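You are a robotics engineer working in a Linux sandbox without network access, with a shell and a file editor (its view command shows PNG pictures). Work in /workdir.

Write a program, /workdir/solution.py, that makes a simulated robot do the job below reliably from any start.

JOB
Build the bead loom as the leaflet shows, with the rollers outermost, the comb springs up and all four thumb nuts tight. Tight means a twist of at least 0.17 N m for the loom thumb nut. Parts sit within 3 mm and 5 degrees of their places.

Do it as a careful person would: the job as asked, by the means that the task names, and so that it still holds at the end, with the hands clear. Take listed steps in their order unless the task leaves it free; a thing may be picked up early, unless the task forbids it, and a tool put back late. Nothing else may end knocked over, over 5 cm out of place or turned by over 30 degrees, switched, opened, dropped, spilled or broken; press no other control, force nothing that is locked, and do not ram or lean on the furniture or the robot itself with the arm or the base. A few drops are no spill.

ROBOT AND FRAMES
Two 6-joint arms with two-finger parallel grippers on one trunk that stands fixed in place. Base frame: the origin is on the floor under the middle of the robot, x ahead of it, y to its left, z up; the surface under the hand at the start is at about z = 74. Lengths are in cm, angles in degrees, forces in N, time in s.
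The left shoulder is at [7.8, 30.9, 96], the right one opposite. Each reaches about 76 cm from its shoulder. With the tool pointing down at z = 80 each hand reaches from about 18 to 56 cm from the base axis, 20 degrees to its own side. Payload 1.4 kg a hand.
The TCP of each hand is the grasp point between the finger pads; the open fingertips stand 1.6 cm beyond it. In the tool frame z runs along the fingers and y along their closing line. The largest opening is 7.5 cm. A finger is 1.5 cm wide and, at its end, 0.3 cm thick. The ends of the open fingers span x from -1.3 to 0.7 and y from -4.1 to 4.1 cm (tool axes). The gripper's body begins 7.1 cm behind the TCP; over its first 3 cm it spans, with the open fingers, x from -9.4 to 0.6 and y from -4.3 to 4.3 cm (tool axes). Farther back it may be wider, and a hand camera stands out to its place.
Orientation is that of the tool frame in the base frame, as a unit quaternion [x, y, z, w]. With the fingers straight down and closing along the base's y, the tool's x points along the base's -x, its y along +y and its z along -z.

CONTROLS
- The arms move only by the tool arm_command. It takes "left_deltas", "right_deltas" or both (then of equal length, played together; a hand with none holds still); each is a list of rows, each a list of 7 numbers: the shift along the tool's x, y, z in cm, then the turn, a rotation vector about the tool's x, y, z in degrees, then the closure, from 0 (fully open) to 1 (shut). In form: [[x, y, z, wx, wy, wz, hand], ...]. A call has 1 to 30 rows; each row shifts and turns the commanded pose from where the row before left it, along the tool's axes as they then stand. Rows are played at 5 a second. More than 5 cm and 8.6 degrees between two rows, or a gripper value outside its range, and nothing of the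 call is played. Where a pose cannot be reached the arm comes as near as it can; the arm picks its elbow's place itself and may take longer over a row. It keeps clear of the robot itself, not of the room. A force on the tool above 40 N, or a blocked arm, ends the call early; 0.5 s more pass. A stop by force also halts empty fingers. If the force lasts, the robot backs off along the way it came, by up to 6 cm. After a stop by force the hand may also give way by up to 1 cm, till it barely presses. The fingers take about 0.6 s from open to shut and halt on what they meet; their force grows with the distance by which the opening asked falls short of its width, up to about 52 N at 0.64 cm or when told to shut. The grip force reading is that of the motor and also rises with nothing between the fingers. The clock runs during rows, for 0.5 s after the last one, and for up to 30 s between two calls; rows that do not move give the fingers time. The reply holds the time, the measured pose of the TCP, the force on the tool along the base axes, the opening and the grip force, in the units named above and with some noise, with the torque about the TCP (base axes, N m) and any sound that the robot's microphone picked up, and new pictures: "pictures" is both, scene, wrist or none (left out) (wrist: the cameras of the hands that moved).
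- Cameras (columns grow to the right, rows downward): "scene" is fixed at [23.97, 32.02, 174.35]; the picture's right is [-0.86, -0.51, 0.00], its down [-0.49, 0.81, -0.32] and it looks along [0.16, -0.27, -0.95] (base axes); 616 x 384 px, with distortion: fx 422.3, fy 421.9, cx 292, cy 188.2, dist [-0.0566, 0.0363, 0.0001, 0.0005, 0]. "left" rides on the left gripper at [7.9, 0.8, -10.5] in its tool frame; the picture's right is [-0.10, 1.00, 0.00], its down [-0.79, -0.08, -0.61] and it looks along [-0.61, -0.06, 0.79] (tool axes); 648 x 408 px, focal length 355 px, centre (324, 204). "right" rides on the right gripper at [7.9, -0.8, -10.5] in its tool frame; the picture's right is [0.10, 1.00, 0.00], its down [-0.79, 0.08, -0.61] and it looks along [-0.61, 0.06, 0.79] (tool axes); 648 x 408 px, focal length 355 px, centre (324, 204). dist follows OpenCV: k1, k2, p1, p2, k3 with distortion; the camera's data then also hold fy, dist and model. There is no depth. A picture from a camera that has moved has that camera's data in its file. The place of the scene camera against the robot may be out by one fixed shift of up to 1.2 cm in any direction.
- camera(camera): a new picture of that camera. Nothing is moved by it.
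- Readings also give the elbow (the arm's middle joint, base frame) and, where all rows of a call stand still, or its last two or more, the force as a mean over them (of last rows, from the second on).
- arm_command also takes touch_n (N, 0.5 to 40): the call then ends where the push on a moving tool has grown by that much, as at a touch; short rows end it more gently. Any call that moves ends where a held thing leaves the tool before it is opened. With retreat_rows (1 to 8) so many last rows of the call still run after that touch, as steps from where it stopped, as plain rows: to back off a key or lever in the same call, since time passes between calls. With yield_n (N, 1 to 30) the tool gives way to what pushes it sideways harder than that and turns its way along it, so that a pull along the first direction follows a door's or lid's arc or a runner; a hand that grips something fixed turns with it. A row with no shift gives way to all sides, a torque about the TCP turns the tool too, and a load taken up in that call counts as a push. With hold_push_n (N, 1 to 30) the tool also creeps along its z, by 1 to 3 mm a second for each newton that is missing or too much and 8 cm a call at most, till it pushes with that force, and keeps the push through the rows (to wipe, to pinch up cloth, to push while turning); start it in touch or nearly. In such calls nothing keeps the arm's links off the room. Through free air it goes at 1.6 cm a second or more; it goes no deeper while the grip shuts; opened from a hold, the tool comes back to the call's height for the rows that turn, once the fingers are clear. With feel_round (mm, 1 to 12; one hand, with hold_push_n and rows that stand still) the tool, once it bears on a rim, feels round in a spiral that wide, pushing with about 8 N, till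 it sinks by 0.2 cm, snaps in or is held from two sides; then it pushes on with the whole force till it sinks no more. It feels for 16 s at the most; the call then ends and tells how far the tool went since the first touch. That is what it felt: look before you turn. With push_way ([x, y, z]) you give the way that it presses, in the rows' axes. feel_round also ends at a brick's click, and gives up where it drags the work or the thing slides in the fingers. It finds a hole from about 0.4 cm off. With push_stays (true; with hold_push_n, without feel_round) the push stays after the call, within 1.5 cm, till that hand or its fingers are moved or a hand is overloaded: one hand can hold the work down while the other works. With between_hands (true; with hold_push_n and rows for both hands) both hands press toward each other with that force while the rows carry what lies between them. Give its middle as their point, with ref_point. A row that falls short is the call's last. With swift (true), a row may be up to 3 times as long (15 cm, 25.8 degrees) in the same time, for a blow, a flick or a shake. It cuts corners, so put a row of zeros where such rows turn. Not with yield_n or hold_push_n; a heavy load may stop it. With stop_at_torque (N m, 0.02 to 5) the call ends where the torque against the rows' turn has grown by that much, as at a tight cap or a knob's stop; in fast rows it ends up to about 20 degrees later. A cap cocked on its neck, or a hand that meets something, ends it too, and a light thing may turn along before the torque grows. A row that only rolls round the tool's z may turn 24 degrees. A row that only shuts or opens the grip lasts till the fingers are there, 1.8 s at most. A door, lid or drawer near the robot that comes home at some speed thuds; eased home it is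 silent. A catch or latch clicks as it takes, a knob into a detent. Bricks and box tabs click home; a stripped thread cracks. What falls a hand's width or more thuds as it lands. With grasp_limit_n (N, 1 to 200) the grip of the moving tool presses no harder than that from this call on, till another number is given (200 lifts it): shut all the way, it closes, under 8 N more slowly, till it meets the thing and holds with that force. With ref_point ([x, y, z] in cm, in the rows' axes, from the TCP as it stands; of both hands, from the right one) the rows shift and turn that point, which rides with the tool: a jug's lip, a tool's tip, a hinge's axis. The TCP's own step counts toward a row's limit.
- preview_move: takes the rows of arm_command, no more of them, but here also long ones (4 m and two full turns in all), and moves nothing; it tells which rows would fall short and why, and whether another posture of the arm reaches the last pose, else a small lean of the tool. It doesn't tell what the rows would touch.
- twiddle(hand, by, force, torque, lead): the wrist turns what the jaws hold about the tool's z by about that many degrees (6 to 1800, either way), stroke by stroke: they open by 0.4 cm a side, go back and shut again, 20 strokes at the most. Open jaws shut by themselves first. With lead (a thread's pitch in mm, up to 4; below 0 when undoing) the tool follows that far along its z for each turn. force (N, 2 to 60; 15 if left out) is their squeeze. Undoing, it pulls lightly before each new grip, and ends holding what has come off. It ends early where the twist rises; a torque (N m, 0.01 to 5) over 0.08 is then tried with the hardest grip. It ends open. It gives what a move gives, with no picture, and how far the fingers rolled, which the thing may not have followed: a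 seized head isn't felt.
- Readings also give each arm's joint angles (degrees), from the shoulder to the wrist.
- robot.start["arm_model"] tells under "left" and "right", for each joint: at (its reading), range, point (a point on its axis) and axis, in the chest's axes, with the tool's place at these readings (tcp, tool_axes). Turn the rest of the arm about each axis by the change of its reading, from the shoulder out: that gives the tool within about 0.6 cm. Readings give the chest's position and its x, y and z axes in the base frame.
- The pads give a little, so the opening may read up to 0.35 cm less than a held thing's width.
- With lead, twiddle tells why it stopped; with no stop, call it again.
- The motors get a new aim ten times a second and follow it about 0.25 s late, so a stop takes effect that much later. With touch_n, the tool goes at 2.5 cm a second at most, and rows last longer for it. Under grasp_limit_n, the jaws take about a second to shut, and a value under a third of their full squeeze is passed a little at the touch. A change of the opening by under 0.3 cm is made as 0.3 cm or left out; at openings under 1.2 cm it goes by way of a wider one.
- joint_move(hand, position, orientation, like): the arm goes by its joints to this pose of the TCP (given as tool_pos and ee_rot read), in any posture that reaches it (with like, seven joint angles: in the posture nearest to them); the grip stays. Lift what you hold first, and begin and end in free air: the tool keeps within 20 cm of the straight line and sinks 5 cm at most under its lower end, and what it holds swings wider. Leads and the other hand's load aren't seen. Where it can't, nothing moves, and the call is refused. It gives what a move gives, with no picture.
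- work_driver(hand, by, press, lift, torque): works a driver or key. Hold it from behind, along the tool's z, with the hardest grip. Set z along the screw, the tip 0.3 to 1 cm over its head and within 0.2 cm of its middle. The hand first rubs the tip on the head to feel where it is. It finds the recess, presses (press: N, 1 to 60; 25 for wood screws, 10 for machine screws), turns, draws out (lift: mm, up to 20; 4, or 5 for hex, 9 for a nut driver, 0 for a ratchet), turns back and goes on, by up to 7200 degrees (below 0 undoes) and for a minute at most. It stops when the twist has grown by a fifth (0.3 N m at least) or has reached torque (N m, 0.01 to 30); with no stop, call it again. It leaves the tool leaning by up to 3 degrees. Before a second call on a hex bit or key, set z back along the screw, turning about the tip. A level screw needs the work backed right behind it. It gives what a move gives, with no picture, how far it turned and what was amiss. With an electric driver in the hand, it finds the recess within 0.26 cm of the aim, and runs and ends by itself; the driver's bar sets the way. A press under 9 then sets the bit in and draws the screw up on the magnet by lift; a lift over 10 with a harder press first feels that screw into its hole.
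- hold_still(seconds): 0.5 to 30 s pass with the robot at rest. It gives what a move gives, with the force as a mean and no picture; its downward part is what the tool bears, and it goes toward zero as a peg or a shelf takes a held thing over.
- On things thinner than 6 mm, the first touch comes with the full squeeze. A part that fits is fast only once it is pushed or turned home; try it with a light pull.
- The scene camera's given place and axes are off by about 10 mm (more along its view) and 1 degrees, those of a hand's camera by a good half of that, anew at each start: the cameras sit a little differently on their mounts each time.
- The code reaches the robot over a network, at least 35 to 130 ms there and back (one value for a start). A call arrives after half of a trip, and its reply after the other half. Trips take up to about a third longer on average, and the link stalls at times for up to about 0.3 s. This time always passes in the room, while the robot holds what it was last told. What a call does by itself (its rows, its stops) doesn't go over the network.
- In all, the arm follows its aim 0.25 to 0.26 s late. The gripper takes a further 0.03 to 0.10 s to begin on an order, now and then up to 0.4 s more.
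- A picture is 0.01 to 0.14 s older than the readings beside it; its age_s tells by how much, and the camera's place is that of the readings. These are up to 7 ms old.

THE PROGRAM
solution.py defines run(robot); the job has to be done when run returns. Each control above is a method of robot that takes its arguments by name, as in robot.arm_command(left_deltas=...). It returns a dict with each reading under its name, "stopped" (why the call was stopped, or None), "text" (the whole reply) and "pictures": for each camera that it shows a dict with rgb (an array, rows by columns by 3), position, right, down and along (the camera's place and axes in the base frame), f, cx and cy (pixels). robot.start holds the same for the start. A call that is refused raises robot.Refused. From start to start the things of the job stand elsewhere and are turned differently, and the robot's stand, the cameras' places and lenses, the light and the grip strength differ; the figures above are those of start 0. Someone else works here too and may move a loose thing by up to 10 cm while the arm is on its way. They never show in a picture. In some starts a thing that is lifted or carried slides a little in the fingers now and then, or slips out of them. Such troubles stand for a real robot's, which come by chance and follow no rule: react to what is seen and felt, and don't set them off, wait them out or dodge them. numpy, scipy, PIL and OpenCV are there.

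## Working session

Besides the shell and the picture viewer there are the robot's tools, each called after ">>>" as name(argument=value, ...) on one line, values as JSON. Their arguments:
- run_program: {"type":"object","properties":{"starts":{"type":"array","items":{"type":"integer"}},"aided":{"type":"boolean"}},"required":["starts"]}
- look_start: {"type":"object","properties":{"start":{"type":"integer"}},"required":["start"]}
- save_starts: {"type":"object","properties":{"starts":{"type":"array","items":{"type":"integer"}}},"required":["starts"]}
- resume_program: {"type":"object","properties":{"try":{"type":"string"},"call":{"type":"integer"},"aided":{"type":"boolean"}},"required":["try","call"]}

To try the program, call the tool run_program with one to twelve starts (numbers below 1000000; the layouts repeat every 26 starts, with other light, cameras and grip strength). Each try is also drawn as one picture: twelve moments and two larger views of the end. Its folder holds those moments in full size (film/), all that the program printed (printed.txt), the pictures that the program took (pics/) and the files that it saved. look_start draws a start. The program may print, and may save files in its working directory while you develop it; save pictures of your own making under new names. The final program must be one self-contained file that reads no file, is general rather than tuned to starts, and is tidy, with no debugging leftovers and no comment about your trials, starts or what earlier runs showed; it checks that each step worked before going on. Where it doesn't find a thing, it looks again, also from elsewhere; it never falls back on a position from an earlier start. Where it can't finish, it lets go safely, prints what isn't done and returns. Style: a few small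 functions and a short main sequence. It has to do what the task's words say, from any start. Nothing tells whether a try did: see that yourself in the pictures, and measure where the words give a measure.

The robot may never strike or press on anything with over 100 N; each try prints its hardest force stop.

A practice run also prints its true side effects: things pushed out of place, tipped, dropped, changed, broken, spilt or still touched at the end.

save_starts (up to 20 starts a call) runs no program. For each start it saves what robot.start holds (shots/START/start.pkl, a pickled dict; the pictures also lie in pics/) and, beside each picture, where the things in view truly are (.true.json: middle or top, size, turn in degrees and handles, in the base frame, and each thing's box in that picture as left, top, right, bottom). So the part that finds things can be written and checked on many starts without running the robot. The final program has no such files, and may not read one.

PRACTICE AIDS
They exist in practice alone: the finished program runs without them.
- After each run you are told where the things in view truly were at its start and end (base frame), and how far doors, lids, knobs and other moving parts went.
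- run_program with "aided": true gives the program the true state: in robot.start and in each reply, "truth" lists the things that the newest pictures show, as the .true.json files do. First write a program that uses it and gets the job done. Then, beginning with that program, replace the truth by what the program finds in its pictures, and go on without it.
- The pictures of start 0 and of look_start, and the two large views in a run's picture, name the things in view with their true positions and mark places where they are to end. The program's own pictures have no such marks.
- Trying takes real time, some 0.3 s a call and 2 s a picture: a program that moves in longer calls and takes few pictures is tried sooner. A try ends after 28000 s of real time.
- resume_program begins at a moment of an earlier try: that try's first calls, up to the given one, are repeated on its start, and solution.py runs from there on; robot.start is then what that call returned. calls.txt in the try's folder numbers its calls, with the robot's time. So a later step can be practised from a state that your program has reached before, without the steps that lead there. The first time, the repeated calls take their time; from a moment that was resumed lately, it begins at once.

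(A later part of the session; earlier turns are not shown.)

```bash
cd /workdir; cat src/e_arm.py src/f_plan.py
```

```text
# ---------------------------------------------------------------- the arms

DOWN = turn(Y, 180)
WRIST = shift(4.4, 0, 16.63)
LINKS = np.array([26.4, 25.224, 7.4])
ELBOW_BEND = 13.76
LOWEST = np.array([-140, -60, 24, -86, -86, -116.0])
HIGHEST = np.array([140, 110, 165, 86, 86, 116.0])
STIFFNESS = np.array([80, 80, 80, 10, 10, 10.0])            # N m for each radian that a joint trails its command
FRICTION = np.array([0.42, 1.6, 0.95, 1.2, 1.15, 0.92])     # how far a moving joint trails its command
DROOP = np.array([0.05, 0.25, 0.05, 0.05, 0, -0.05])        # how far a free joint rests beyond its command
PLAY = np.array([0.14, 0.06, 0.03, 0.08, 0.11, 0.09])       # how far a link trails its motor ...
PLAY_LAG = np.array([0.12, 1.6, 0.95, 0.35, 0.35, 0.3])     # ... once the motor trails its command by this much
PRELOAD = np.array([0.22, 0, 0, -0.55, 0.6, 0.45])          # too little to move a joint, enough to take up its play
KICK = np.array([1.3, 3.05, 1.8, 1.9, 1.65, 1.25])          # the least pulse that moves a joint,
KICK_GAIN = np.array([0.55, 0.5, 0.6, 0.42, 0.38, 0.42])    # its step for each degree more,
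KICK_SCATTER = np.array([0.15, 0.15, 0.25, 0.12, 0.08, 0.08])   # and how much such steps vary
MOST_LAG = 8.0
FLEX = 0.025                                                # cm that the links give for each newton
JOINT_SETS = np.array(list(itertools.product((0, 1), repeat=6)))[1:]
NUDGES = np.vstack([np.zeros(6), np.eye(6) * 0.01])
FOLDED = np.array([25, -2, 96, 76, 0, 0.0])
SAFE_HEIGHT = TABLE + 11
DOUBT = np.array([3.0] * 3 + [4.0] * 3 + [3.0] * 3 + [0.8] * 2 + [0.08] * 3 + [0.3] * 3)


class Trouble(Exception):
    """A step did not work out and has to be planned anew."""


def pointing(yaw, pitch=0.0, roll=0.0):
    """The tool's orientation, its fingers leaning forward by the pitch."""
    return turn(Z, yaw) @ turn(Y, -np.asarray(pitch)) @ turn(X, roll) @ DOWN


def link_angles(q):
    return np.radians(np.cumsum(q[..., 1:4], -1) - [0, ELBOW_BEND, 0])


def wrist_turn(q):
    return turn(Y, q[..., 1:4].sum(-1) - 180) @ turn(X, q[..., 4]) @ turn(Z, q[..., 5]) @ DOWN


def forward(q):
    """The tool's pose relative to the shoulder for joint angles."""
    links = link_angles(q)
    return turn(Z, q[..., 0]) @ shift(2 + np.sin(links) @ LINKS, 0, np.cos(links) @ LINKS) @ wrist_turn(q) @ WRIST


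def inverse(pose):
    """Joint angles for a pose relative to the shoulder; NaN where it is out of reach."""
    x, y, z = np.moveaxis(spot(pose @ inv(WRIST)), -1, 0)
    swing = np.degrees(np.arctan2(y, x))
    m = turn(Z, -swing) @ pose @ DOWN
    lean = np.arctan2(m[..., 0, 2], m[..., 2, 2]) + np.pi
    out, up = np.hypot(x, y) - 2 - LINKS[2] * np.sin(lean), z - LINKS[2] * np.cos(lean)
    cosine = (out ** 2 + up ** 2 - LINKS[0] ** 2 - LINKS[1] ** 2) / (2 * LINKS[0] * LINKS[1])
    elbow = np.arccos(np.where(abs(cosine) <= 1, cosine, np.nan))
    shoulder = np.arctan2(out, up) - np.arctan2(LINKS[1] * np.sin(elbow), LINKS[0] + LINKS[1] * np.cos(elbow))
    rest = [shoulder, elbow, lean - shoulder - elbow, -np.arcsin(np.clip(m[..., 1, 2], -1, 1)), np.arctan2(m[..., 1, 0], m[..., 1, 1])]
    return np.stack([swing, *np.degrees(rest)], -1) + [0, 0, ELBOW_BEND, -ELBOW_BEND, 0, 0]


def sag(q):
    """How far the arm's own weight bends its joints beyond their readings."""
    upper, fore, last = np.moveaxis(np.sin(link_angles(q)), -1, 0)
    hand = wrist_turn(q)[..., :3, :3] @ [-0.22, 0, 1]
    outer, none = last + hand[..., 0], 0 * last
    return np.stack([none, 0.41 * (upper + 0.7 * fore + 0.2 * outer), -0.12 * (fore + 0.3 * outer),
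                     0.44 * outer, -0.24 * hand[..., 1], none], -1)


def joint_room(q):
    """Distance to the nearest joint limit, of which a straight elbow is the worst; negative beyond it or out of reach."""
    return np.nan_to_num(np.minimum((q - LOWEST) / [1, 1, 2.5, 1, 1, 1], HIGHEST - q).min(-1), nan=-99)


def eased(start, end, count):
    share = np.arange(1, count + 1) / count
    return start + (0.5 * share + 0.5 * share ** 2 * (3 - 2 * share))[:, None] * (end - start)


class Arm:
    """One arm. Poses are true ones: the readings corrected by what the camera has shown."""

    def __init__(self, robot, name):
        self.robot, self.name, self.side = robot, name, 1 if name == "left" else -1
        self.shoulder = shift(6, 30 * self.side, 96)
        self.errors = np.zeros(len(DOUBT))
        self.mount = shift(7.94, 0.77 * self.side, -10.48) @ turn(Z, 5.6 * self.side) @ turn(Y, -37.7) @ turn(Z, 90)
        self.mat = np.log([94.0, 114.0, 92.0])
        self.closure, self.load, self.kicks = 0.0, None, np.array([KICK, KICK])
        self.read(robot.start)
        self.command, self.unsynced = self.motors.copy(), 0

    def read(self, reply):
        """Takes in a reply; the rounded joint readings are sharpened by the tool's pose."""
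        a = reply[self.name + "_joint angles"]
        q = np.array([-self.side * a[0], a[1], a[3], a[4], self.side * (a[5] - 90), self.side * a[6]])
        pose = shift(*reply[self.name + "_tool_pos"])
        pose[:3, :3] = Rotation.from_quat(reply[self.name + "_ee_rot"]).as_matrix()
        misses = untwist(inv(pose) @ self.shoulder @ forward(q + NUDGES)) / np.repeat([0.008, 0.035], 3)
        slopes = np.vstack([(misses[1:] - misses[0]).T / 0.01, np.eye(6) / 0.03])
        self.motors = q - np.linalg.lstsq(slopes, np.r_[misses[0], np.zeros(6)], rcond=None)[0]
        self.gap, self.reply = reply[self.name + "_finger_gap"], reply

    @property
    def angles(self):
        return self.motors - PLAY * np.clip((self.command - self.motors + DROOP) / PLAY_LAG, -1, 1)

    @property
    def tool(self):
        return self.pose_at(self.angles)

    def pose_at(self, angles, errors=None):
        e = self.errors if errors is None else errors
        return self.shoulder @ twist(np.r_[e[6:11], 0]) @ forward(angles + sag(angles) + e[:6]) @ twist(e[11:])

    def angles_for(self, pose):
        e = self.errors
        q = inverse(inv(self.shoulder @ twist(np.r_[e[6:11], 0])) @ pose @ inv(twist(e[11:]))) - e[:6]
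        return q - sag(q)

    def resync(self):
        """Sets the commanded pose outright to where the arm stands, since it drifts from the sum of many rows."""
        q = np.clip(self.motors - DROOP, LOWEST, HIGHEST)
        pose = self.shoulder @ forward(q)
        with contextlib.suppress(self.robot.Refused):
            self.read(self.robot.joint_move(hand=self.name, position=spot(pose).tolist(),
                                            orientation=Rotation.from_matrix(pose[:3, :3]).as_quat().tolist()))
            self.command, self.unsynced = q, 0

    def play(self, commands, closures=None, **options):
        """Runs through commanded joint angles, one to a row. Returns why the robot stopped, if it did."""
        closures = np.broadcast_to(self.closure if closures is None else closures, len(commands))
        rows, ends = [], [self.command]
        for command, closure in zip(np.clip(commands, LOWEST - 2, HIGHEST + 2), closures):
            for parts in itertools.count(1):
                path = np.linspace(ends[-1], command, parts + 1)
                steps = untwist(inv(forward(path[:-1])) @ forward(path[1:]))
                if norm(steps[:, :3], axis=1).max() < 4.9 and norm(steps[:, 3:], axis=1).max() < 8.5:
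                    break
            rows += [[*map(float, step), float(closure)] for step in steps]
            ends += list(path[1:])
        for first in range(0, len(rows), 30):
            batch = rows[first:first + 30]
            self.read(self.robot.arm_command(**{self.name + "_deltas": batch}, **options))
            self.command, self.closure, self.unsynced = ends[first + len(batch)], batch[-1][6], self.unsynced + 1
            if self.reply["stopped"]:
                self.command = self.motors - DROOP
                return self.reply["stopped"]
        return None

    def lead(self, change, share=1.0):
        """How far the command has to be ahead of the joints for them to make such a change."""
        return (share * FRICTION + PLAY) * np.sign(change) * (abs(change) > 0.06) - DROOP

    def commands_for(self, path, lag=0.0):
        """Commands that take the joints along a path: they lead by the friction, and by a lag that makes the tool press."""
        changes = np.diff(np.vstack([self.angles, path]), axis=0)
        leads = self.lead(np.where(abs(changes).sum(0) > 0.1, changes * 20, 0), 0.8) + lag
        return np.vstack([self.angles + leads[0], path + leads, [path[-1] + leads[-1]] * 2])

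    def follow(self, path):
        self.check(self.play(self.commands_for(path)))

    def glide(self, goal, step=1.0):
        """Moves the tool straight to a pose, by about that many cm a row."""
        way = untwist(inv(self.tool) @ goal)
        count = int(max(norm(way[:3]) / step, norm(way[3:]) / (3 * step))) + 1
        path = self.angles_for(self.tool @ twist(eased(np.zeros(6), way, count)))
        if joint_room(path).min() < -1.5:
            raise Trouble("the way is out of reach")
        self.follow(path)

    def misses(self, goal, point, within, above):
        """The tool's errors, in tolerances, as it stands and with each joint nudged.

        Sideways they count from the line along which the shoulder alone would lower the point to its goal.
        """
        poses, goal = self.pose_at(self.angles + NUDGES) @ shift(*point), goal @ shift(*point)
        misses = np.c_[spot(goal) - spot(poses), untwist(goal @ inv(poses))[:, 3:]]
        fall = misses[2, :3] - misses[0, :3]
        misses[:, :2] -= misses[:, 2:3] * fall[:2] / fall[2]
        tolerances = np.r_[within, within, max(0.15, 0.55 * above), np.array([1.1, 1.1, 0.7]) * (0.8 + 5 * within)]
        return (misses + [0, 0, above, 0, 0, 0]) / tolerances

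    def settle(self, goal, point=(0, 0, 0), within=0.05, above=0.0, tries=12):
        """Pulses the joints till a point of the tool is at its goal, or that far above it. Returns the pulses it took."""
        for count in range(tries):
            misses = self.misses(goal, point, within, above)
            if max(norm(misses[0, :2]), abs(misses[0, 2:]).max()) < 1:
                return count
            slopes = (misses[0] - misses[1:]).T / 0.01 * JOINT_SETS[:, None]
            effort = np.eye(6) * (0.3 + 0.004 * (slopes ** 2).sum(1, keepdims=True))
            changes = np.linalg.solve(slopes.transpose(0, 2, 1) @ slopes + effort, (misses[0] @ slopes)[..., None])
            left = misses[0] - (slopes @ changes)[..., 0]
            costs = (left ** 2).sum(1) + (changes * (effort @ changes)).sum((1, 2)) + 0.15 * ((slopes * KICK_SCATTER) ** 2).sum((1, 2))
            change = changes[costs.argmin(), :, 0]
            self.pulse(change / max(1, abs(change).max() / 1.1))
        return tries

    def pulse(self, change):
        """Makes a small change of the joints against their friction, and learns how hard each has to be kicked."""
        start, way = self.angles, np.sign(change) * (abs(change) > 0.02)
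        sides = (way > 0).astype(int), np.arange(6)
        kick = np.where(way != 0, way * self.kicks[sides] + change / KICK_GAIN, PRELOAD)
        self.check(self.play(start - DROOP + [kick, PRELOAD + 0.7 * change]))
        short = way * (change - (self.angles - start)) / KICK_GAIN
        self.kicks[sides] = np.clip(self.kicks[sides] + np.clip(0.6 * short, -0.3, 0.3), 0.65 * KICK, 1.5 * KICK)

    def sink(self, depth):
        """Lowers the tool, or lifts it, by the shoulder alone, while friction holds the other joints."""
        drop = (self.tool - self.pose_at(self.angles + np.eye(6)[1]))[Z, 3]
        command = self.angles + PRELOAD - DROOP
        self.check(self.play([command + np.eye(6)[1] * (np.sign(depth) * FRICTION[1] + depth / drop * share) for share in (0, 0.5, 1, 1)]))

    def bearing(self, angles, force, point):
        """The lag of the joints that makes a point of the tool press down with that force."""
        heights = spot(self.pose_at(angles + NUDGES) @ shift(*point))[:, Z]
        lag = np.degrees(force * np.degrees(heights[0] - heights[1:]) / STIFFNESS)
        return lag / max(1, abs(lag).max() / MOST_LAG)

    def bear(self, force, point):
        """Presses a point of the tool down where it stands."""
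        command = self.angles - DROOP + np.eye(6)[1] * FRICTION[1] + self.bearing(self.angles, force, point)
        self.check(self.play([(self.command + command) / 2, command, command]))

    def press(self, goal, force, point):
        """Takes a short step down to a pose, and bears on with that force."""
        angles = self.angles_for(goal)
        way = self.angles_for(shift(z=-1) @ goal) - angles
        command = angles + self.lead(way, 0.7) + self.bearing(angles, force, point)
        self.check(self.play([(self.command + command) / 2, command, command]))

    def screw(self, axis, turns, torque):
        """Turns the tool clockwise about an upright axis, a row to each angle, bearing down a little. True if the twist stops it."""
        path = self.angles_for(about(axis, turn(Z, -turns)) @ self.tool)
        lags = np.array([self.bearing(angles, 3.0, FINGERTIPS) for angles in path])
        stopped = self.play(self.commands_for(path, lags), stop_at_torque=torque)
        if stopped and "torque" in stopped:
            return True
        self.check(stopped)
        return False

    def rest(self, **options):
        self.play([self.angles + PRELOAD - DROOP] * 2, **options)

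    def set_gap(self, gap, **options):
        self.play([self.command] * 2, np.clip(1 - gap / OPEN, 0, 1), **options)

    def points(self):
        """The hand and its load as points in the tool's frame."""
        load = [] if self.load is None else [carry(self.load.held, self.load.kind.shape.corners)]
        return np.vstack([hand_points(self.gap), *load])

    def way_out(self, angles, points):
        """Joint angles from these on up, till the hand is above everything on the table."""
        tool = self.pose_at(angles)
        rise = max(SAFE_HEIGHT - carry(tool, points)[:, Z].min(), 0)
        path = self.angles_for(shift(z=np.linspace(0, rise, 2 + int(rise / 1.8))[1:]) @ tool)
        return np.vstack([angles, path[np.cumprod(joint_room(path) > 0) > 0]])

    def rise(self):
        if len(path := self.way_out(self.angles, self.points())[1:]):
            self.follow(path)

    def travel(self, goal, bodies):
        """Goes up, across and down to a pose, drawing the arm in on the way if it has to."""
        points, end = self.points(), self.angles_for(goal)
        if joint_room(end) < -1.5:
            raise Trouble("the pose is out of reach")
        near = norm(spot(goal) - spot(self.tool)) < 6 and abs(end - self.angles).max() < 25
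        if near and clearance(carry(self.pose_at(eased(self.angles, end, 6)), points), bodies).min() > 0.8:
            path = eased(self.angles, end, 4)
        else:
            up, down = self.way_out(self.angles, points), self.way_out(end, points)[::-1]
            middle = (up[-1] + down[0]) / 2
            ways = [self.across([up[-1], middle * (1 - pull) + pull * np.r_[middle[0], FOLDED[1:4], middle[4:]], down[0]], points)
                    for pull in (0, 0.4, 0.8)]
            across = max(ways, key=lambda way: clearance(carry(self.pose_at(way), points), bodies, 2.0).min().round(1))
            path = np.vstack([up[1:], across, down[1:]])
        self.follow(path)
        if abs(self.command - self.motors).max() > 5:
            raise Trouble("the arm does not follow")

    def across(self, stations, points):
        first, middle, last = stations
        count = 2 + int(max((abs(last - first) / [3.5, 4, 6, 6, 6, 6]).max(), norm(middle - (first + last) / 2) / 3))
        share = eased(np.zeros(1), np.ones(1), count)
        path = first + share * (last - first) + 4 * share * (1 - share) * (middle - (first + last) / 2)
        path = np.vstack([first, path])
        for _ in range(3):
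            poses = self.pose_at(path)
            lack = np.maximum(SAFE_HEIGHT - carry(poses, points)[..., Z].min(1), 0)
            path[:, 1] -= np.degrees(lack / norm(spot(poses) - spot(self.shoulder), axis=1))
        return path

    def check(self, stopped):
        if stopped:
            raise Trouble(stopped)

    def look(self):
        """Lets the joints come to rest and takes a picture."""
        if self.unsynced > 12:
            self.resync()
        self.rest(pictures="wrist")
        pictures = self.reply.get("pictures") or self.robot.camera(camera=self.name)["pictures"]
        view = View(pictures[self.name], self.tool @ self.mount, hand_bodies(self.tool, self.gap), self.mat)
        self.mat = view.mat
        return view


# ---------------------------------------------------------------- planning

ROBOT_STAND = Shape([box((-10, 12.5), 45, (60, 90))], step=20)
HOVER = 4.0
MARGIN = 0.75
REGRIP_COST = 5.0
STROKE_STEP = 7.5
AWKWARD_PICKS = [(0.6, 0.35, 0), (2, MARGIN, 20), (2, MARGIN, -20), (3.5, MARGIN, 40), (3.5, MARGIN, -40)]   # cost, margin, skew


def clearance(clouds, bodies, enough=1.0):
    """The least distance, up to `enough`, between each cloud of points and the bodies."""
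    least = np.full(clouds.shape[:-1], enough)
    lows, highs = clouds.min((0, 1)), clouds.max((0, 1))
    for shape, pose in bodies:
        corners = carry(pose, shape.corners)
        low, high = corners.min(0) - enough, corners.max(0) + enough
        if (low < highs).all() and (high > lows).all():
            near = ((clouds > low) & (clouds < high)).all(-1)
            least[near] = np.minimum(least[near], shape.distances(carry(inv(pose), clouds[near])).min(-1))
    return least.min(-1)


def way_up(tool):
    """The steepest direction in which the hand can draw off without its pads touching the part."""
    closing = tool[..., :3, Y]
    return unit([0, 0, 1] - closing * closing[..., 2:])


def raised(tool, height):
    return shift(*np.moveaxis(way_up(tool) * height, -1, 0)) @ tool


def approach_gap(width, margin=MARGIN):
    return np.minimum(width + 2 * margin, OPEN)


@dataclass
class Holds:
    """For each way to hold a part: its cost, the tool's pose, the gap on the way in, and the part's pose in the hand."""
    costs: np.ndarray
    tools: np.ndarray
    gaps: np.ndarray
    held: np.ndarray

    def improve(self, other, extra):
        better = other.costs + extra < self.costs
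        self.costs[better] = other.costs[better] + extra
        self.tools[better], self.gaps[better], self.held[better] = other.tools[better], other.gaps[better], other.held[better]


def posture_costs(arm, tools, least_room):
    """How awkward it is for the arm to come down to these poses."""
    lean = angle_between(tools[..., :3, Z], np.array([0, 0, -1]))
    usable = (lean < 66) & (abs(tools[..., Z, Y]) < 0.45)
    room = np.full(lean.shape, -99.0)
    room[usable] = np.minimum(*[joint_room(arm.angles_for(raised(tools[usable], h))) for h in (0, HOVER)])
    costs = (lean / 40) ** 2 + 2 * np.clip(1 - room / 14, 0, 1) ** 2 + 6 * tools[..., Z, Y] ** 2
    return np.where(room < least_room, np.inf, costs)


def holds_on(arm, part, bodies, least_room, margin=MARGIN, skew=0):
    """The holds of an arm on a part. With a skew the fingers come down askew, and turn the part as they shut."""
    kind = part.kind
    square = part.pose @ kind.alike[:, None] @ kind.holds
    tools = about(shift(*np.moveaxis(spot(square @ shift(z=1.1)), -1, 0)), turn(Z, skew)) @ square
    gaps = approach_gap(kind.widths, margin + abs(skew) / 30)
    floor = min(TABLE, carry(part.pose, kind.shape.corners)[:, Z].min())
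    costs = posture_costs(arm, tools, least_room)
    costs[costs > np.sort(costs, 0)[:12][-1]] = np.inf
    for gap in set(gaps):
        chosen = np.isfinite(costs) & (gaps == gap)
        if chosen.any():
            clouds = carry(tools[chosen], hand_points(gap))
            free = clearance(clouds, bodies + [part.body] * (skew != 0))
            above = clouds[..., Z].min(1) - floor
            tight = 3 * np.clip(1 - free / 0.6, 0, 1) ** 2 + np.clip(1 - above / 0.3, 0, 1)
            costs[chosen] += np.where((free > 0.05) & (above > 0.1), tight, np.inf)
    best = costs.argmin(0), np.arange(len(gaps))
    return Holds(costs[best], tools[best], gaps, inv(square[best]) @ part.pose)


def picks_of(arm, part, bodies):
    """The holds on a part that lies somewhere, with the ones that are harder to take where it lies awkwardly."""
    holds = holds_on(arm, part, bodies, 2.0)
    for extra, margin, skew in AWKWARD_PICKS:
        if (holds.costs + part.kind.costs).min() > extra + 0.5:
            holds.improve(holds_on(arm, part, bodies, 2.0, margin, skew), extra)
    return holds


@dataclass
class Transfer:
    """One pick and one put with the same hold. Without a seat, the part is only set down for a new hold."""
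    arm: Arm
    part: Part
    width: float
    gap: float
    pick: np.ndarray    # the tool's pose at the part
    held: np.ndarray    # the part's pose in the hand
    goal: np.ndarray    # the part's pose in the end
    seat: int
    cost: float


def best_transfer(bench, part, tables, place, seat=None):
    """The cheapest direct transfer between two places. After trouble, chance has a share in the choice."""
    options = []
    for arm in bench.arms:
        picks, puts = tables(arm, part), tables(arm, place)
        costs = picks.costs + puts.costs + part.kind.costs
        i = (costs + bench.troubles * RANDOM.uniform(0, 0.5, len(costs))).argmin()
        options.append(Transfer(arm, part, part.kind.widths[i], picks.gaps[i], picks.tools[i], picks.held[i],
                                puts.tools[i] @ picks.held[i], seat, costs[i] + bench.troubles * RANDOM.uniform(0, 0.7)))
    return min(options, key=lambda transfer: transfer.cost)


def table_of_holds(bench, bodies_for):
    """A function that gives an arm's holds on a part or at a place, and works each out only once."""
    @functools.cache
    def tables(arm, part):
        if part in bench.parts:
            return picks_of(arm, part, bodies_for(part))
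        return holds_on(arm, part, bodies_for(part), 5.0)
    return tables


def plan_next(bench, kind):
    """The transfer to make next so that all loose parts of a kind get to their seats most easily."""
    parts = sorted(bench.loose(kind), key=lambda part: part.pose[X, 3])
    if not parts:
        raise Trouble(f"no loose {kind.name} is to be seen")
    seats = {seat: Part(kind, bench.base @ kind.seats[seat]) for seat in bench.free_seats(kind)}
    now = table_of_holds(bench, lambda part: bench.bodies(part) if part in parts else bench.bodies(*parts))
    later = table_of_holds(bench, lambda part: bench.bodies(*parts))

    def cost(part, seat, tables):
        ends = sum(min(tables(arm, end).costs.min() for arm in bench.arms) for end in (part, seats[seat]))
        return min(best_transfer(bench, part, tables, seats[seat]).cost, ends + REGRIP_COST, 99)

    def rest(part, seat):
        others = [other for other in parts if other is not part]
        return min(sum(cost(*pair, later) for pair in zip(others, order))
                   for order in itertools.permutations(set(seats) - {seat}))

    open_seats = [seat for seat in seats if seat < 2 or seat - 2 not in seats]
    in_the_way = [part for part in parts if bench.over_base(spot(part.pose))]
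    part, seat = min(itertools.product(in_the_way or parts, open_seats),
                     key=lambda pair: cost(*pair, now) + rest(*pair) + 0.05 * parts.index(pair[0]))
    direct = best_transfer(bench, part, now, seats[seat], seat)
    if direct.cost < REGRIP_COST:
        return direct
    return plan_regrip(bench, part, seats[seat], direct)


def plan_regrip(bench, part, seated, direct):
    """The first transfer of the cheapest chain of transfers from where the part lies to its seat."""
    tables = table_of_holds(bench, lambda _: bench.bodies(part))
    kind, best = part.kind, direct
    for rests in (kind.rests[:1], kind.rests):
        stops = [Part(kind, pose) for pose in bench.free_places(part, rests)]
        to_go = {stop: best_transfer(bench, stop, tables, seated).cost for stop in stops}
        if len(rests) > 1:
            good = [stop for stop in stops if np.isfinite(to_go[stop])]
            to_go = {stop: min([to_go[stop]] + [best_transfer(bench, stop, tables, other).cost + to_go[other] + REGRIP_COST / 2
                                                for other in good]) for stop in stops}
        for stop in stops:
            first = best_transfer(bench, part, tables, stop)
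            first.cost += to_go[stop] + REGRIP_COST / 2
            best = min(best, first, key=lambda transfer: transfer.cost)
        if np.isfinite(best.cost):
            return best
    raise Trouble(f"no way to bring a {kind.name} to its place")


def plan_stroke(bench, nut):
    """An arm, and its tool's poses on a nut's seat along a clockwise stroke that is long and needs little lean."""
    seat, points, options = bench.base @ NUTS.seats[nut.seat], hand_points(approach_gap(NUTS.widths[0])), []
    for arm, lean in itertools.product(bench.arms, np.arange(-36, 37, 4)):
        holds = turn(Z, -np.arange(0, 360, STROKE_STEP)) @ shift(z=0.013 * abs(lean) - 0.35) @ turn(Y, lean) @ DOWN @ shift(z=-1.6)
        costs = posture_costs(arm, seat @ holds, 4.0)
        if (usable := np.isfinite(costs)).any():
            costs[usable] += np.where(clearance(carry(seat @ holds[usable], points), bench.bodies(nut)) > 0.1, 0, np.inf)
        for count in range(4, 19, 2):
            strokes = (np.arange(len(holds))[:, None] + np.arange(count + 1)) % len(holds)
            totals = costs[strokes].mean(1) + 20 / count + bench.troubles * RANDOM.uniform(0, 0.3, len(strokes))
            options.append((totals.min(), arm, holds[strokes[totals.argmin()]]))
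    cost, arm, holds = min(options, key=lambda option: option[0])
    if not np.isfinite(cost):
        raise Trouble("no hand can turn the thumb nut")
    return arm, holds


def plan_set_down(bench, arm):
    """A free place for the load, as the hand now holds it."""
    part = arm.load
    poses = (np.array(bench.free_places(part, part.kind.rests)).reshape(-1, 1, 4, 4) @ part.kind.alike).reshape(-1, 4, 4)
    tools = poses @ inv(part.held)
    costs = posture_costs(arm, tools, 2.0)
    for index in costs.argsort()[:np.isfinite(costs).sum()]:
        cloud = carry(tools[index:index + 1], hand_points(approach_gap(part.width)))
        if cloud[..., Z].min() > TABLE and clearance(cloud, bench.bodies())[0] > 0:
            return poses[index]
    raise Trouble(f"no place to set the {part.kind.name} down")
```

```bash
cd /workdir; cat src/g_bench.py
```

```text
# ---------------------------------------------------------------- what lies on the bench

LYING = [(0.5, 0.5, 0.12, 0.8, 0.8, 6.0), (1.2, 1.2, 0.7, 4.0, 4.0, 10.0)]
CALIBRATION_VIEWS = [  # place on the base, then yaw from the arm's heading, pitch, roll and distance
    (0, 2, 0, 15, 0, 34), (0, 9, 55, 5, 0, 27), (0, 10, -60, 8, 0, 25), (2, -8, 0, 40, 0, 27),
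    (0, -6, -35, 28, 15, 29), (-1, 11, 10, -3, -15, 24), (0, 3, 40, 30, -12, 24), (0, 11, -15, 25, 20, 23)]
SURVEY_VIEWS = [  # place relative to the base, on the arm's own side, and yaw from the arm's heading
    (-2, 31, 0), (11, 26, 0), (13, 8, 0), (-4, 42, -30), (-11, 12, -35), (7, 38, 25), (13, 15, -45),
    (-9, 28, 50), (-6, 52, 0), (13, 0, 35), (0, 22, -60), (-11, 0, 0), (4, 44, -50), (15, 22, 45)]


def viewpoint(arm, target, yaw, pitch, roll, distance, bodies):
    """A reachable pose, near the one asked for, whose camera sees the target just clear of the fingertips."""
    heading = np.degrees(np.arctan2(*(np.array(target) - spot(arm.shoulder))[1::-1]))
    yaws, pitches, distances = np.meshgrid(np.arange(-60, 61, 15), np.arange(-30, 41, 5), np.arange(-3, 16, 3))
    change = ((yaws / 30) ** 2 + (pitches / 12) ** 2 + (distances / 6) ** 2).ravel()
    sight = spot(arm.mount) + (distance + distances.reshape(-1, 1)) * [-0.43, 0, 0.9]
    poses = shift(*target) @ pointing(heading + yaw + yaws.ravel(), pitch + pitches.ravel(), roll) @ shift(*-sight.T)
    usable = np.flatnonzero(joint_room(arm.angles_for(poses)) > 3)
    for index in usable[change[usable].argsort()]:
        cloud = carry(poses[index:index + 1], arm.points())
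        if cloud[..., Z].min() > SAFE_HEIGHT - 1 and clearance(cloud, bodies, 3.0)[0] > 2.9:
            return poses[index]
    return None


def patches(mask, least):
    """The pixels of each connected patch of a mask, the largest first."""
    closed = cv2.morphologyEx(mask.astype(np.uint8), cv2.MORPH_CLOSE, np.ones((5, 5)))
    count, labels = cv2.connectedComponents(cv2.morphologyEx(closed, cv2.MORPH_OPEN, np.ones((3, 3))))
    found = [np.argwhere(labels == label)[:, ::-1] for label in np.flatnonzero(np.bincount(labels.ravel()) >= least) if label]
    return sorted(found, key=len, reverse=True)


def find_on_patch(view, shape, colour, pixels, rests, height, bodies, spread=(0.6, 0.6, 0.1, 0.8, 0.8, 8)):
    """The best match of a body to a coloured patch, over its ways to lie on a top of that height."""
    best, mask = Match(LEVEL), view.blurred(colour, 1)
    unknown = view.cover([*view.hand, *bodies]) & ~view.masks[colour]
    mask = np.where(unknown, 0.5, mask).astype(np.float32)
    for rank, rest in enumerate(rests):
        middle = carry(rest, shape.centre)[0]
        places = view.on_plane(pixels[RANDOM.integers(len(pixels), size=(1500, 2))].mean(1), height + middle[Z])
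        poses = shift(places[:, X], places[:, Y], height) @ turn(Z, RANDOM.uniform(0, 360, 1500)) @ shift(*-middle[:2]) @ rest
        fill = sample(mask, view.project(carry(poses, shape.core))).mean(1)
        for pose in poses[np.argsort(-fill)[:4]]:
            match = view.locate(shape, colour, pose, spread, bodies)
            if match.score > best.score + 0.05 * (rank > 0):
                best = match
            if best.edges > 0.85 and best.colour > 0.85 and shape is not CHEEK:
                break
    return best


class Bench:
    """The two arms, and what they know of the things on the table."""

    def __init__(self, robot):
        self.arms = [Arm(robot, "left"), Arm(robot, "right")]
        self.base = self.room = self.rack = self.tray = None
        self.parts, self.working, self.lost_at, self.troubles = [], None, None, 0

    def loose(self, kind):
        return [part for part in self.parts if part.kind is kind and part.seat is None]

    def free_seats(self, kind):
        taken = {part.seat for part in self.parts if part.kind is kind}
        return [seat for seat in range(len(kind.seats)) if seat not in taken]

    def slack_nuts(self):
        return [part for part in self.parts if part.kind is NUTS and part.seat is not None and not part.tight]

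    def bodies(self, *without):
        fixed = [(ROBOT_STAND, LEVEL), (ROOM, self.room), (BASE, self.base), (RACK, self.rack), (TRAY, self.tray)]
        parts = [part.body for part in self.parts if part not in without and part.held is None]
        return [(shape, pose) for shape, pose in fixed if pose is not None] + parts

    def forget(self, part):
        self.parts.remove(part)
        self.lost_at = np.r_[spot(part.pose)[:2], TABLE]

    def over_base(self, point, margin=0):
        return (abs(carry(inv(self.base), point)[0, :2]) < BASE.corners.max(0)[:2] + margin).all()

    def free_places(self, part, rests):
        """Poses in which a part could be set down, on the base or before it, clear of all else."""
        tops = [(0, y, BASE_TOP) for y in (-4, 4)] + [(-11.5, y, 0) for y in (-6, 6)]
        yaws = [0] if part.kind is NUTS else np.arange(0, 360 / len(part.kind.alike[:2]), 30)
        shape, poses = part.kind.shape, []
        for (x, y, z), yaw, rest in itertools.product(tops, yaws, rests):
            pose = self.base @ shift(x, y, z) @ turn(Z, yaw) @ shift(*-carry(rest, shape.centre)[0, :2]) @ rest
            cloud = carry(pose, np.vstack([shape.corners, shape.edges[::3, :3]]))
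            others = [body for body in self.bodies(part) if z == 0 or body[0] is not BASE]
            on_top = abs(carry(inv(self.base), cloud)[:, X] - x).max() < (5.5 if z else 4)
            if on_top and clearance(cloud[None], others, 1.5)[0] > 1.2:
                poses.append(pose)
        return poses

    def arm_near(self, pose):
        return min(self.arms, key=lambda arm: norm(spot(pose) - spot(arm.shoulder)))

    def use(self, arm):
        """Makes this the working arm, and gets the other out of its way."""
        if self.working is not arm:
            if self.working is not None:
                self.park(self.working)
            self.working = arm

    def park(self, arm):
        arm.travel(arm.pose_at(FOLDED * [arm.side, 1, 1, 1, 1, 1]), self.bodies())

    def view_from(self, arm, target, yaw=0, pitch=10, roll=0, distance=33):
        pose = viewpoint(arm, target, yaw, pitch, roll, distance, self.bodies())
        if pose is None:
            return None
        self.use(arm)
        arm.travel(pose, self.bodies())
        return arm.look()

    def find_base(self, arm):
        """Looks over the middle of the table till the base shows, and fits the camera to the fingers there."""
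        for x, y, yaw in [(43, 7, 0), (43, 7, 25), (40, 14, 0), (46, 0, 0), (43, 7, -25)]:
            target = (x, y, TABLE) if self.base is None else spot(self.base)
            view = self.view_from(arm, target, yaw * arm.side + 20 * arm.side, 15, 0, 42)
            if view is None:
                continue
            arm.set_gap(2.6)
            narrow, gap = arm.look(), arm.gap
            arm.set_gap(OPEN)
            share, mount = fit_camera_mount([view, narrow], [arm.gap, gap], arm.mount)
            if share < 0.6:
                continue
            arm.mount = mount
            view = arm.look()
            matches = [find_on_patch(view, BASE, "wood", pixels, [LEVEL], TABLE, [], (1.5, 1.5, 1.5, 3, 3, 4))
                       for pixels in patches(view.masks["wood"], 6000)[:2]]
            match = max(matches, key=lambda m: m.score, default=Match(LEVEL))
            if match.edges > 0.75 and match.seen > 100 and match.colour > 0.7:
                pose = match.pose @ HALF_TURN[int(match.pose[X, X] < 0)]
                return view, pose
        raise Trouble("the base is not to be seen")

    def calibrate(self, arm):
        """Learns the arm's errors from pictures of the base, taken from all round."""
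        view, pose = self.find_base(arm)
        if self.base is None:
            self.base = self.room = level(pose, TABLE)
        sightings = []

        def note(view, match):
            spread = inv(match.information + np.eye(6) * 0.01) * 0.12 + np.diag(np.repeat([0.04, 0.07], 3) ** 2)
            sightings.append((arm.angles, inv(view.eye) @ match.pose @ shift(*BASE.centre), np.linalg.cholesky(inv(spread)).T))
            angles, seen, weights = map(np.array, zip(*sightings))

            def misses(errors):
                expected = inv(arm.pose_at(angles, errors) @ arm.mount) @ self.base @ shift(*BASE.centre)
                return (weights @ untwist(inv(seen) @ expected)[..., None]).ravel()
            fit = least_squares(lambda e: np.r_[np.arcsinh(misses(e) / 3) * 3, e / DOUBT], arm.errors)
            arm.errors = fit.x

        note(view, view.locate(BASE, "wood", pose, (1, 1, 1, 2, 2, 2), axes=pose))
        for extra, (x, y, yaw, pitch, roll, distance) in itertools.product((0, 20), CALIBRATION_VIEWS):
            if len(sightings) > len(CALIBRATION_VIEWS):
                break
            target = spot(self.base @ shift(x, y * arm.side, BASE_TOP))
            view = self.view_from(arm, target, (yaw + extra) * arm.side, pitch, roll * arm.side, distance)
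            doubt = max(0.3, 2.0 / len(sightings))
            match = view and view.locate(BASE, "wood", self.base, np.repeat([doubt, 1.5 * doubt], 3), axes=self.base)
            if match and match.edges > 0.88 and match.seen > 60:
                note(view, match)
        if len(sightings) < 5:
            raise Trouble("the base shows too badly to calibrate by")

    def on_table(self, point):
        x, y, z = carry(inv(self.room), point)[0]
        return -17.5 < x < 26 and x + abs(y) < 63 and abs(y) < 68 and -1 < z < 8

    def missing(self):
        return [kind for kind in KINDS if sum(part.kind is kind for part in self.parts) < len(kind.seats)]

    def locate_part(self, view, part, *spreads):
        """Fits a part near its known pose, and notes where it is. A cheek is also tried end for end."""
        kind, bodies = part.kind, self.bodies(part)
        match = view.locate_within(kind.shape, kind.colour, part.pose, spreads, bodies)
        if kind is CHEEKS and match.good:
            flipped = view.locate(CHEEK, kind.colour, match.pose @ HALF_TURN[1], spreads[0], bodies)
            part.proof += match.closeness - flipped.closeness
            if part.proof < 0:
                part.proof, match = -part.proof, flipped
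        if match.good:
            part.pose = kind.nearest_alike(match.pose, part.pose)
        return match

    def locate_loom(self, view, *hiding):
        """The pose of the base with its cheeks as this picture shows it. All that is on it is moved to match."""
        cheeks = [part for part in self.parts if part.kind is CHEEKS and part.seat is not None]
        loom = loom_shape(tuple(part.seat for part in cheeks))
        others = [part.body for part in self.parts if part.held is None and part not in cheeks]
        for spread in [(0.3, 0.3, 0.3, 0.5, 0.5, 1.0), (1.5, 1.5, 0.3, 0.5, 0.5, 4), (5, 5, 0.3, 0.5, 0.5, 12)]:
            match = view.locate(loom, "wood", self.base, spread, [*others, *hiding], axes=self.base)
            if match.good and match.edges > 0.55 + 0.05 * spread[0]:
                moved = level(match.pose, TABLE)
                for part in self.parts:
                    if part.held is None and self.over_base(spot(part.pose)):
                        part.pose = moved @ inv(self.base) @ part.pose
                self.base = moved
                return match.pose
        raise Trouble("the loom is not where it was")

    def find_loom(self):
        """Looks at the whole loom from above, from one side after another, till it shows."""
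        for yaw in (0, 35, -35, 60, -60):
            view = self.view_from(self.working, spot(self.base), yaw, 15, 0, 38)
            with contextlib.suppress(Trouble):
                if view:
                    return self.locate_loom(view)
        raise Trouble("the loom is not to be seen")

    def find_holder(self, view, shape, colour, side):
        """The rack or the tray, on its side of the base."""
        pixels = np.argwhere(cv2.morphologyEx(view.masks["brown"].astype(np.uint8), cv2.MORPH_OPEN, np.ones((3, 3))))[:, ::-1]
        x, y, _ = carry(inv(self.room), view.on_plane(pixels, TABLE + 1.5)).T
        pixels = pixels[(abs(x) < 16) & (y * side > 18) & (y * side < 50)]
        if len(pixels) < 1200:
            return None
        spread, pitch = (1.0, 1.0, 0.05, 0.2, 0.2, 5), RACK_SLOTS[1, Y, 3] - RACK_SLOTS[0, Y, 3]
        first = find_on_patch(view, shape, colour, pixels, [LEVEL], TABLE, self.bodies(), spread)
        others = [view.locate(shape, colour, first.pose @ shift(y=step), spread, self.bodies()) for step in (-pitch, pitch)]
        match = max(first, *others, key=lambda match: match.score)
        whole = view.shows(carry(match.pose, shape.core), []).mean() > 0.85
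        return match.pose if whole and match.edges > (0.5 if shape is TRAY else 0.3) and match.seen > 60 else None

    def note_holders(self, view):
        if self.tray is None:
            self.tray = self.find_holder(view, TRAY, "brown", -1)
        if self.rack is None and (rack := self.find_holder(view, FULL_RACK, "any wood", 1)) is not None:
            cheeks = [Part(CHEEKS, rack @ slot) for slot in RACK_SLOTS]
            self.rack, self.parts = rack, self.parts + cheeks
            for _ in range(2):
                matches = [self.locate_part(view, cheek, (0.4, 0.4, 0.1, 0.3, 0.3, 2)) for cheek in cheeks]
                self.rack = shift(*np.mean([spot(cheek.pose) for cheek in cheeks] - spot(self.rack @ RACK_SLOTS), 0)) @ self.rack
            if not all(match.good for match in matches) or np.mean([match.edges for match in matches]) < 0.8:
                self.rack, self.parts = None, self.parts[:-4]

    def note_parts(self, view, least_share):
        """Adds the parts that were not known and of which the picture shows that share."""
        for kind in self.missing():
            if kind is CHEEKS and self.rack is None:
                continue
            known = [part.body for part in self.parts if part.kind is kind] + [(BASE, self.base)] * (kind is CHEEKS)
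            found = patches(view.masks[kind.colour] & ~view.cover(known, 5), 120)[:8]
            while found and kind in self.missing():
                pixels = found.pop(0)
                place = view.on_plane(pixels.mean(0)[None], TABLE + 1)
                if not self.on_table(place):
                    continue
                heights = [0.0] + [0.75] * (kind in (ROLLERS, COMBS)) + [BASE_TOP] * int(self.over_base(place[0], 2.5))
                match = max((find_on_patch(view, kind.shape, kind.colour, pixels, kind.rests, TABLE + height, self.bodies()) for height in heights),
                            key=lambda match: match.score)
                share = view.shows(carry(match.pose, kind.shape.core), []).mean()
                if match.good and match.edges > 0.8 * least_share and share >= least_share and self.is_new(kind, match.pose):
                    self.parts.append(Part(kind, match.pose))
                    rest = pixels[~view.cover([self.parts[-1].body], 5)[pixels[:, 1], pixels[:, 0]]]
                    found += [rest] * (len(rest) > 150)

    def is_new(self, kind, pose):
        core = carry(pose, kind.shape.core)
        inside = [(shape.distances(carry(inv(other), core)).min(1) < 0).mean() for shape, other in self.bodies() if shape is not TRAY]
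        return self.on_table(spot(pose)[None]) and max(inside) < 0.3

    def survey(self):
        """Looks over the table, from one place after another, till every part is known."""
        near, self.lost_at = self.lost_at, None
        views = [(arm, spot(self.room @ shift(x, y * arm.side)), yaw * arm.side)
                 for group in (SURVEY_VIEWS[:3], SURVEY_VIEWS[3:]) for arm in self.arms[::-1] for x, y, yaw in group]
        if near is not None:
            views.sort(key=lambda view: norm(view[1] - near))
            views = [(self.working, near, yaw) for yaw in (0, 40, -40)] + views
        for count, (arm, target, yaw) in enumerate(views * 2):
            if self.missing() and (view := self.view_from(arm, target, yaw)):
                self.note_parts(view, 0.85 if count < len(views) else 0.5)
                self.note_holders(view)
        self.tell_ends()

    def tell_ends(self):
        """Looks at the loose cheeks till it is clear of each which end is which."""
        for yaw in (0, 25, -25, 50, -50):
            doubtful = [cheek for cheek in self.loose(CHEEKS) if cheek.proof < 0.15]
            if doubtful and (view := self.view_from(self.arm_near(doubtful[0].pose), spot(doubtful[0].pose), yaw, 20, 0, 28)):
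                for cheek in doubtful:
                    self.locate_part(view, cheek, LYING[0])
```

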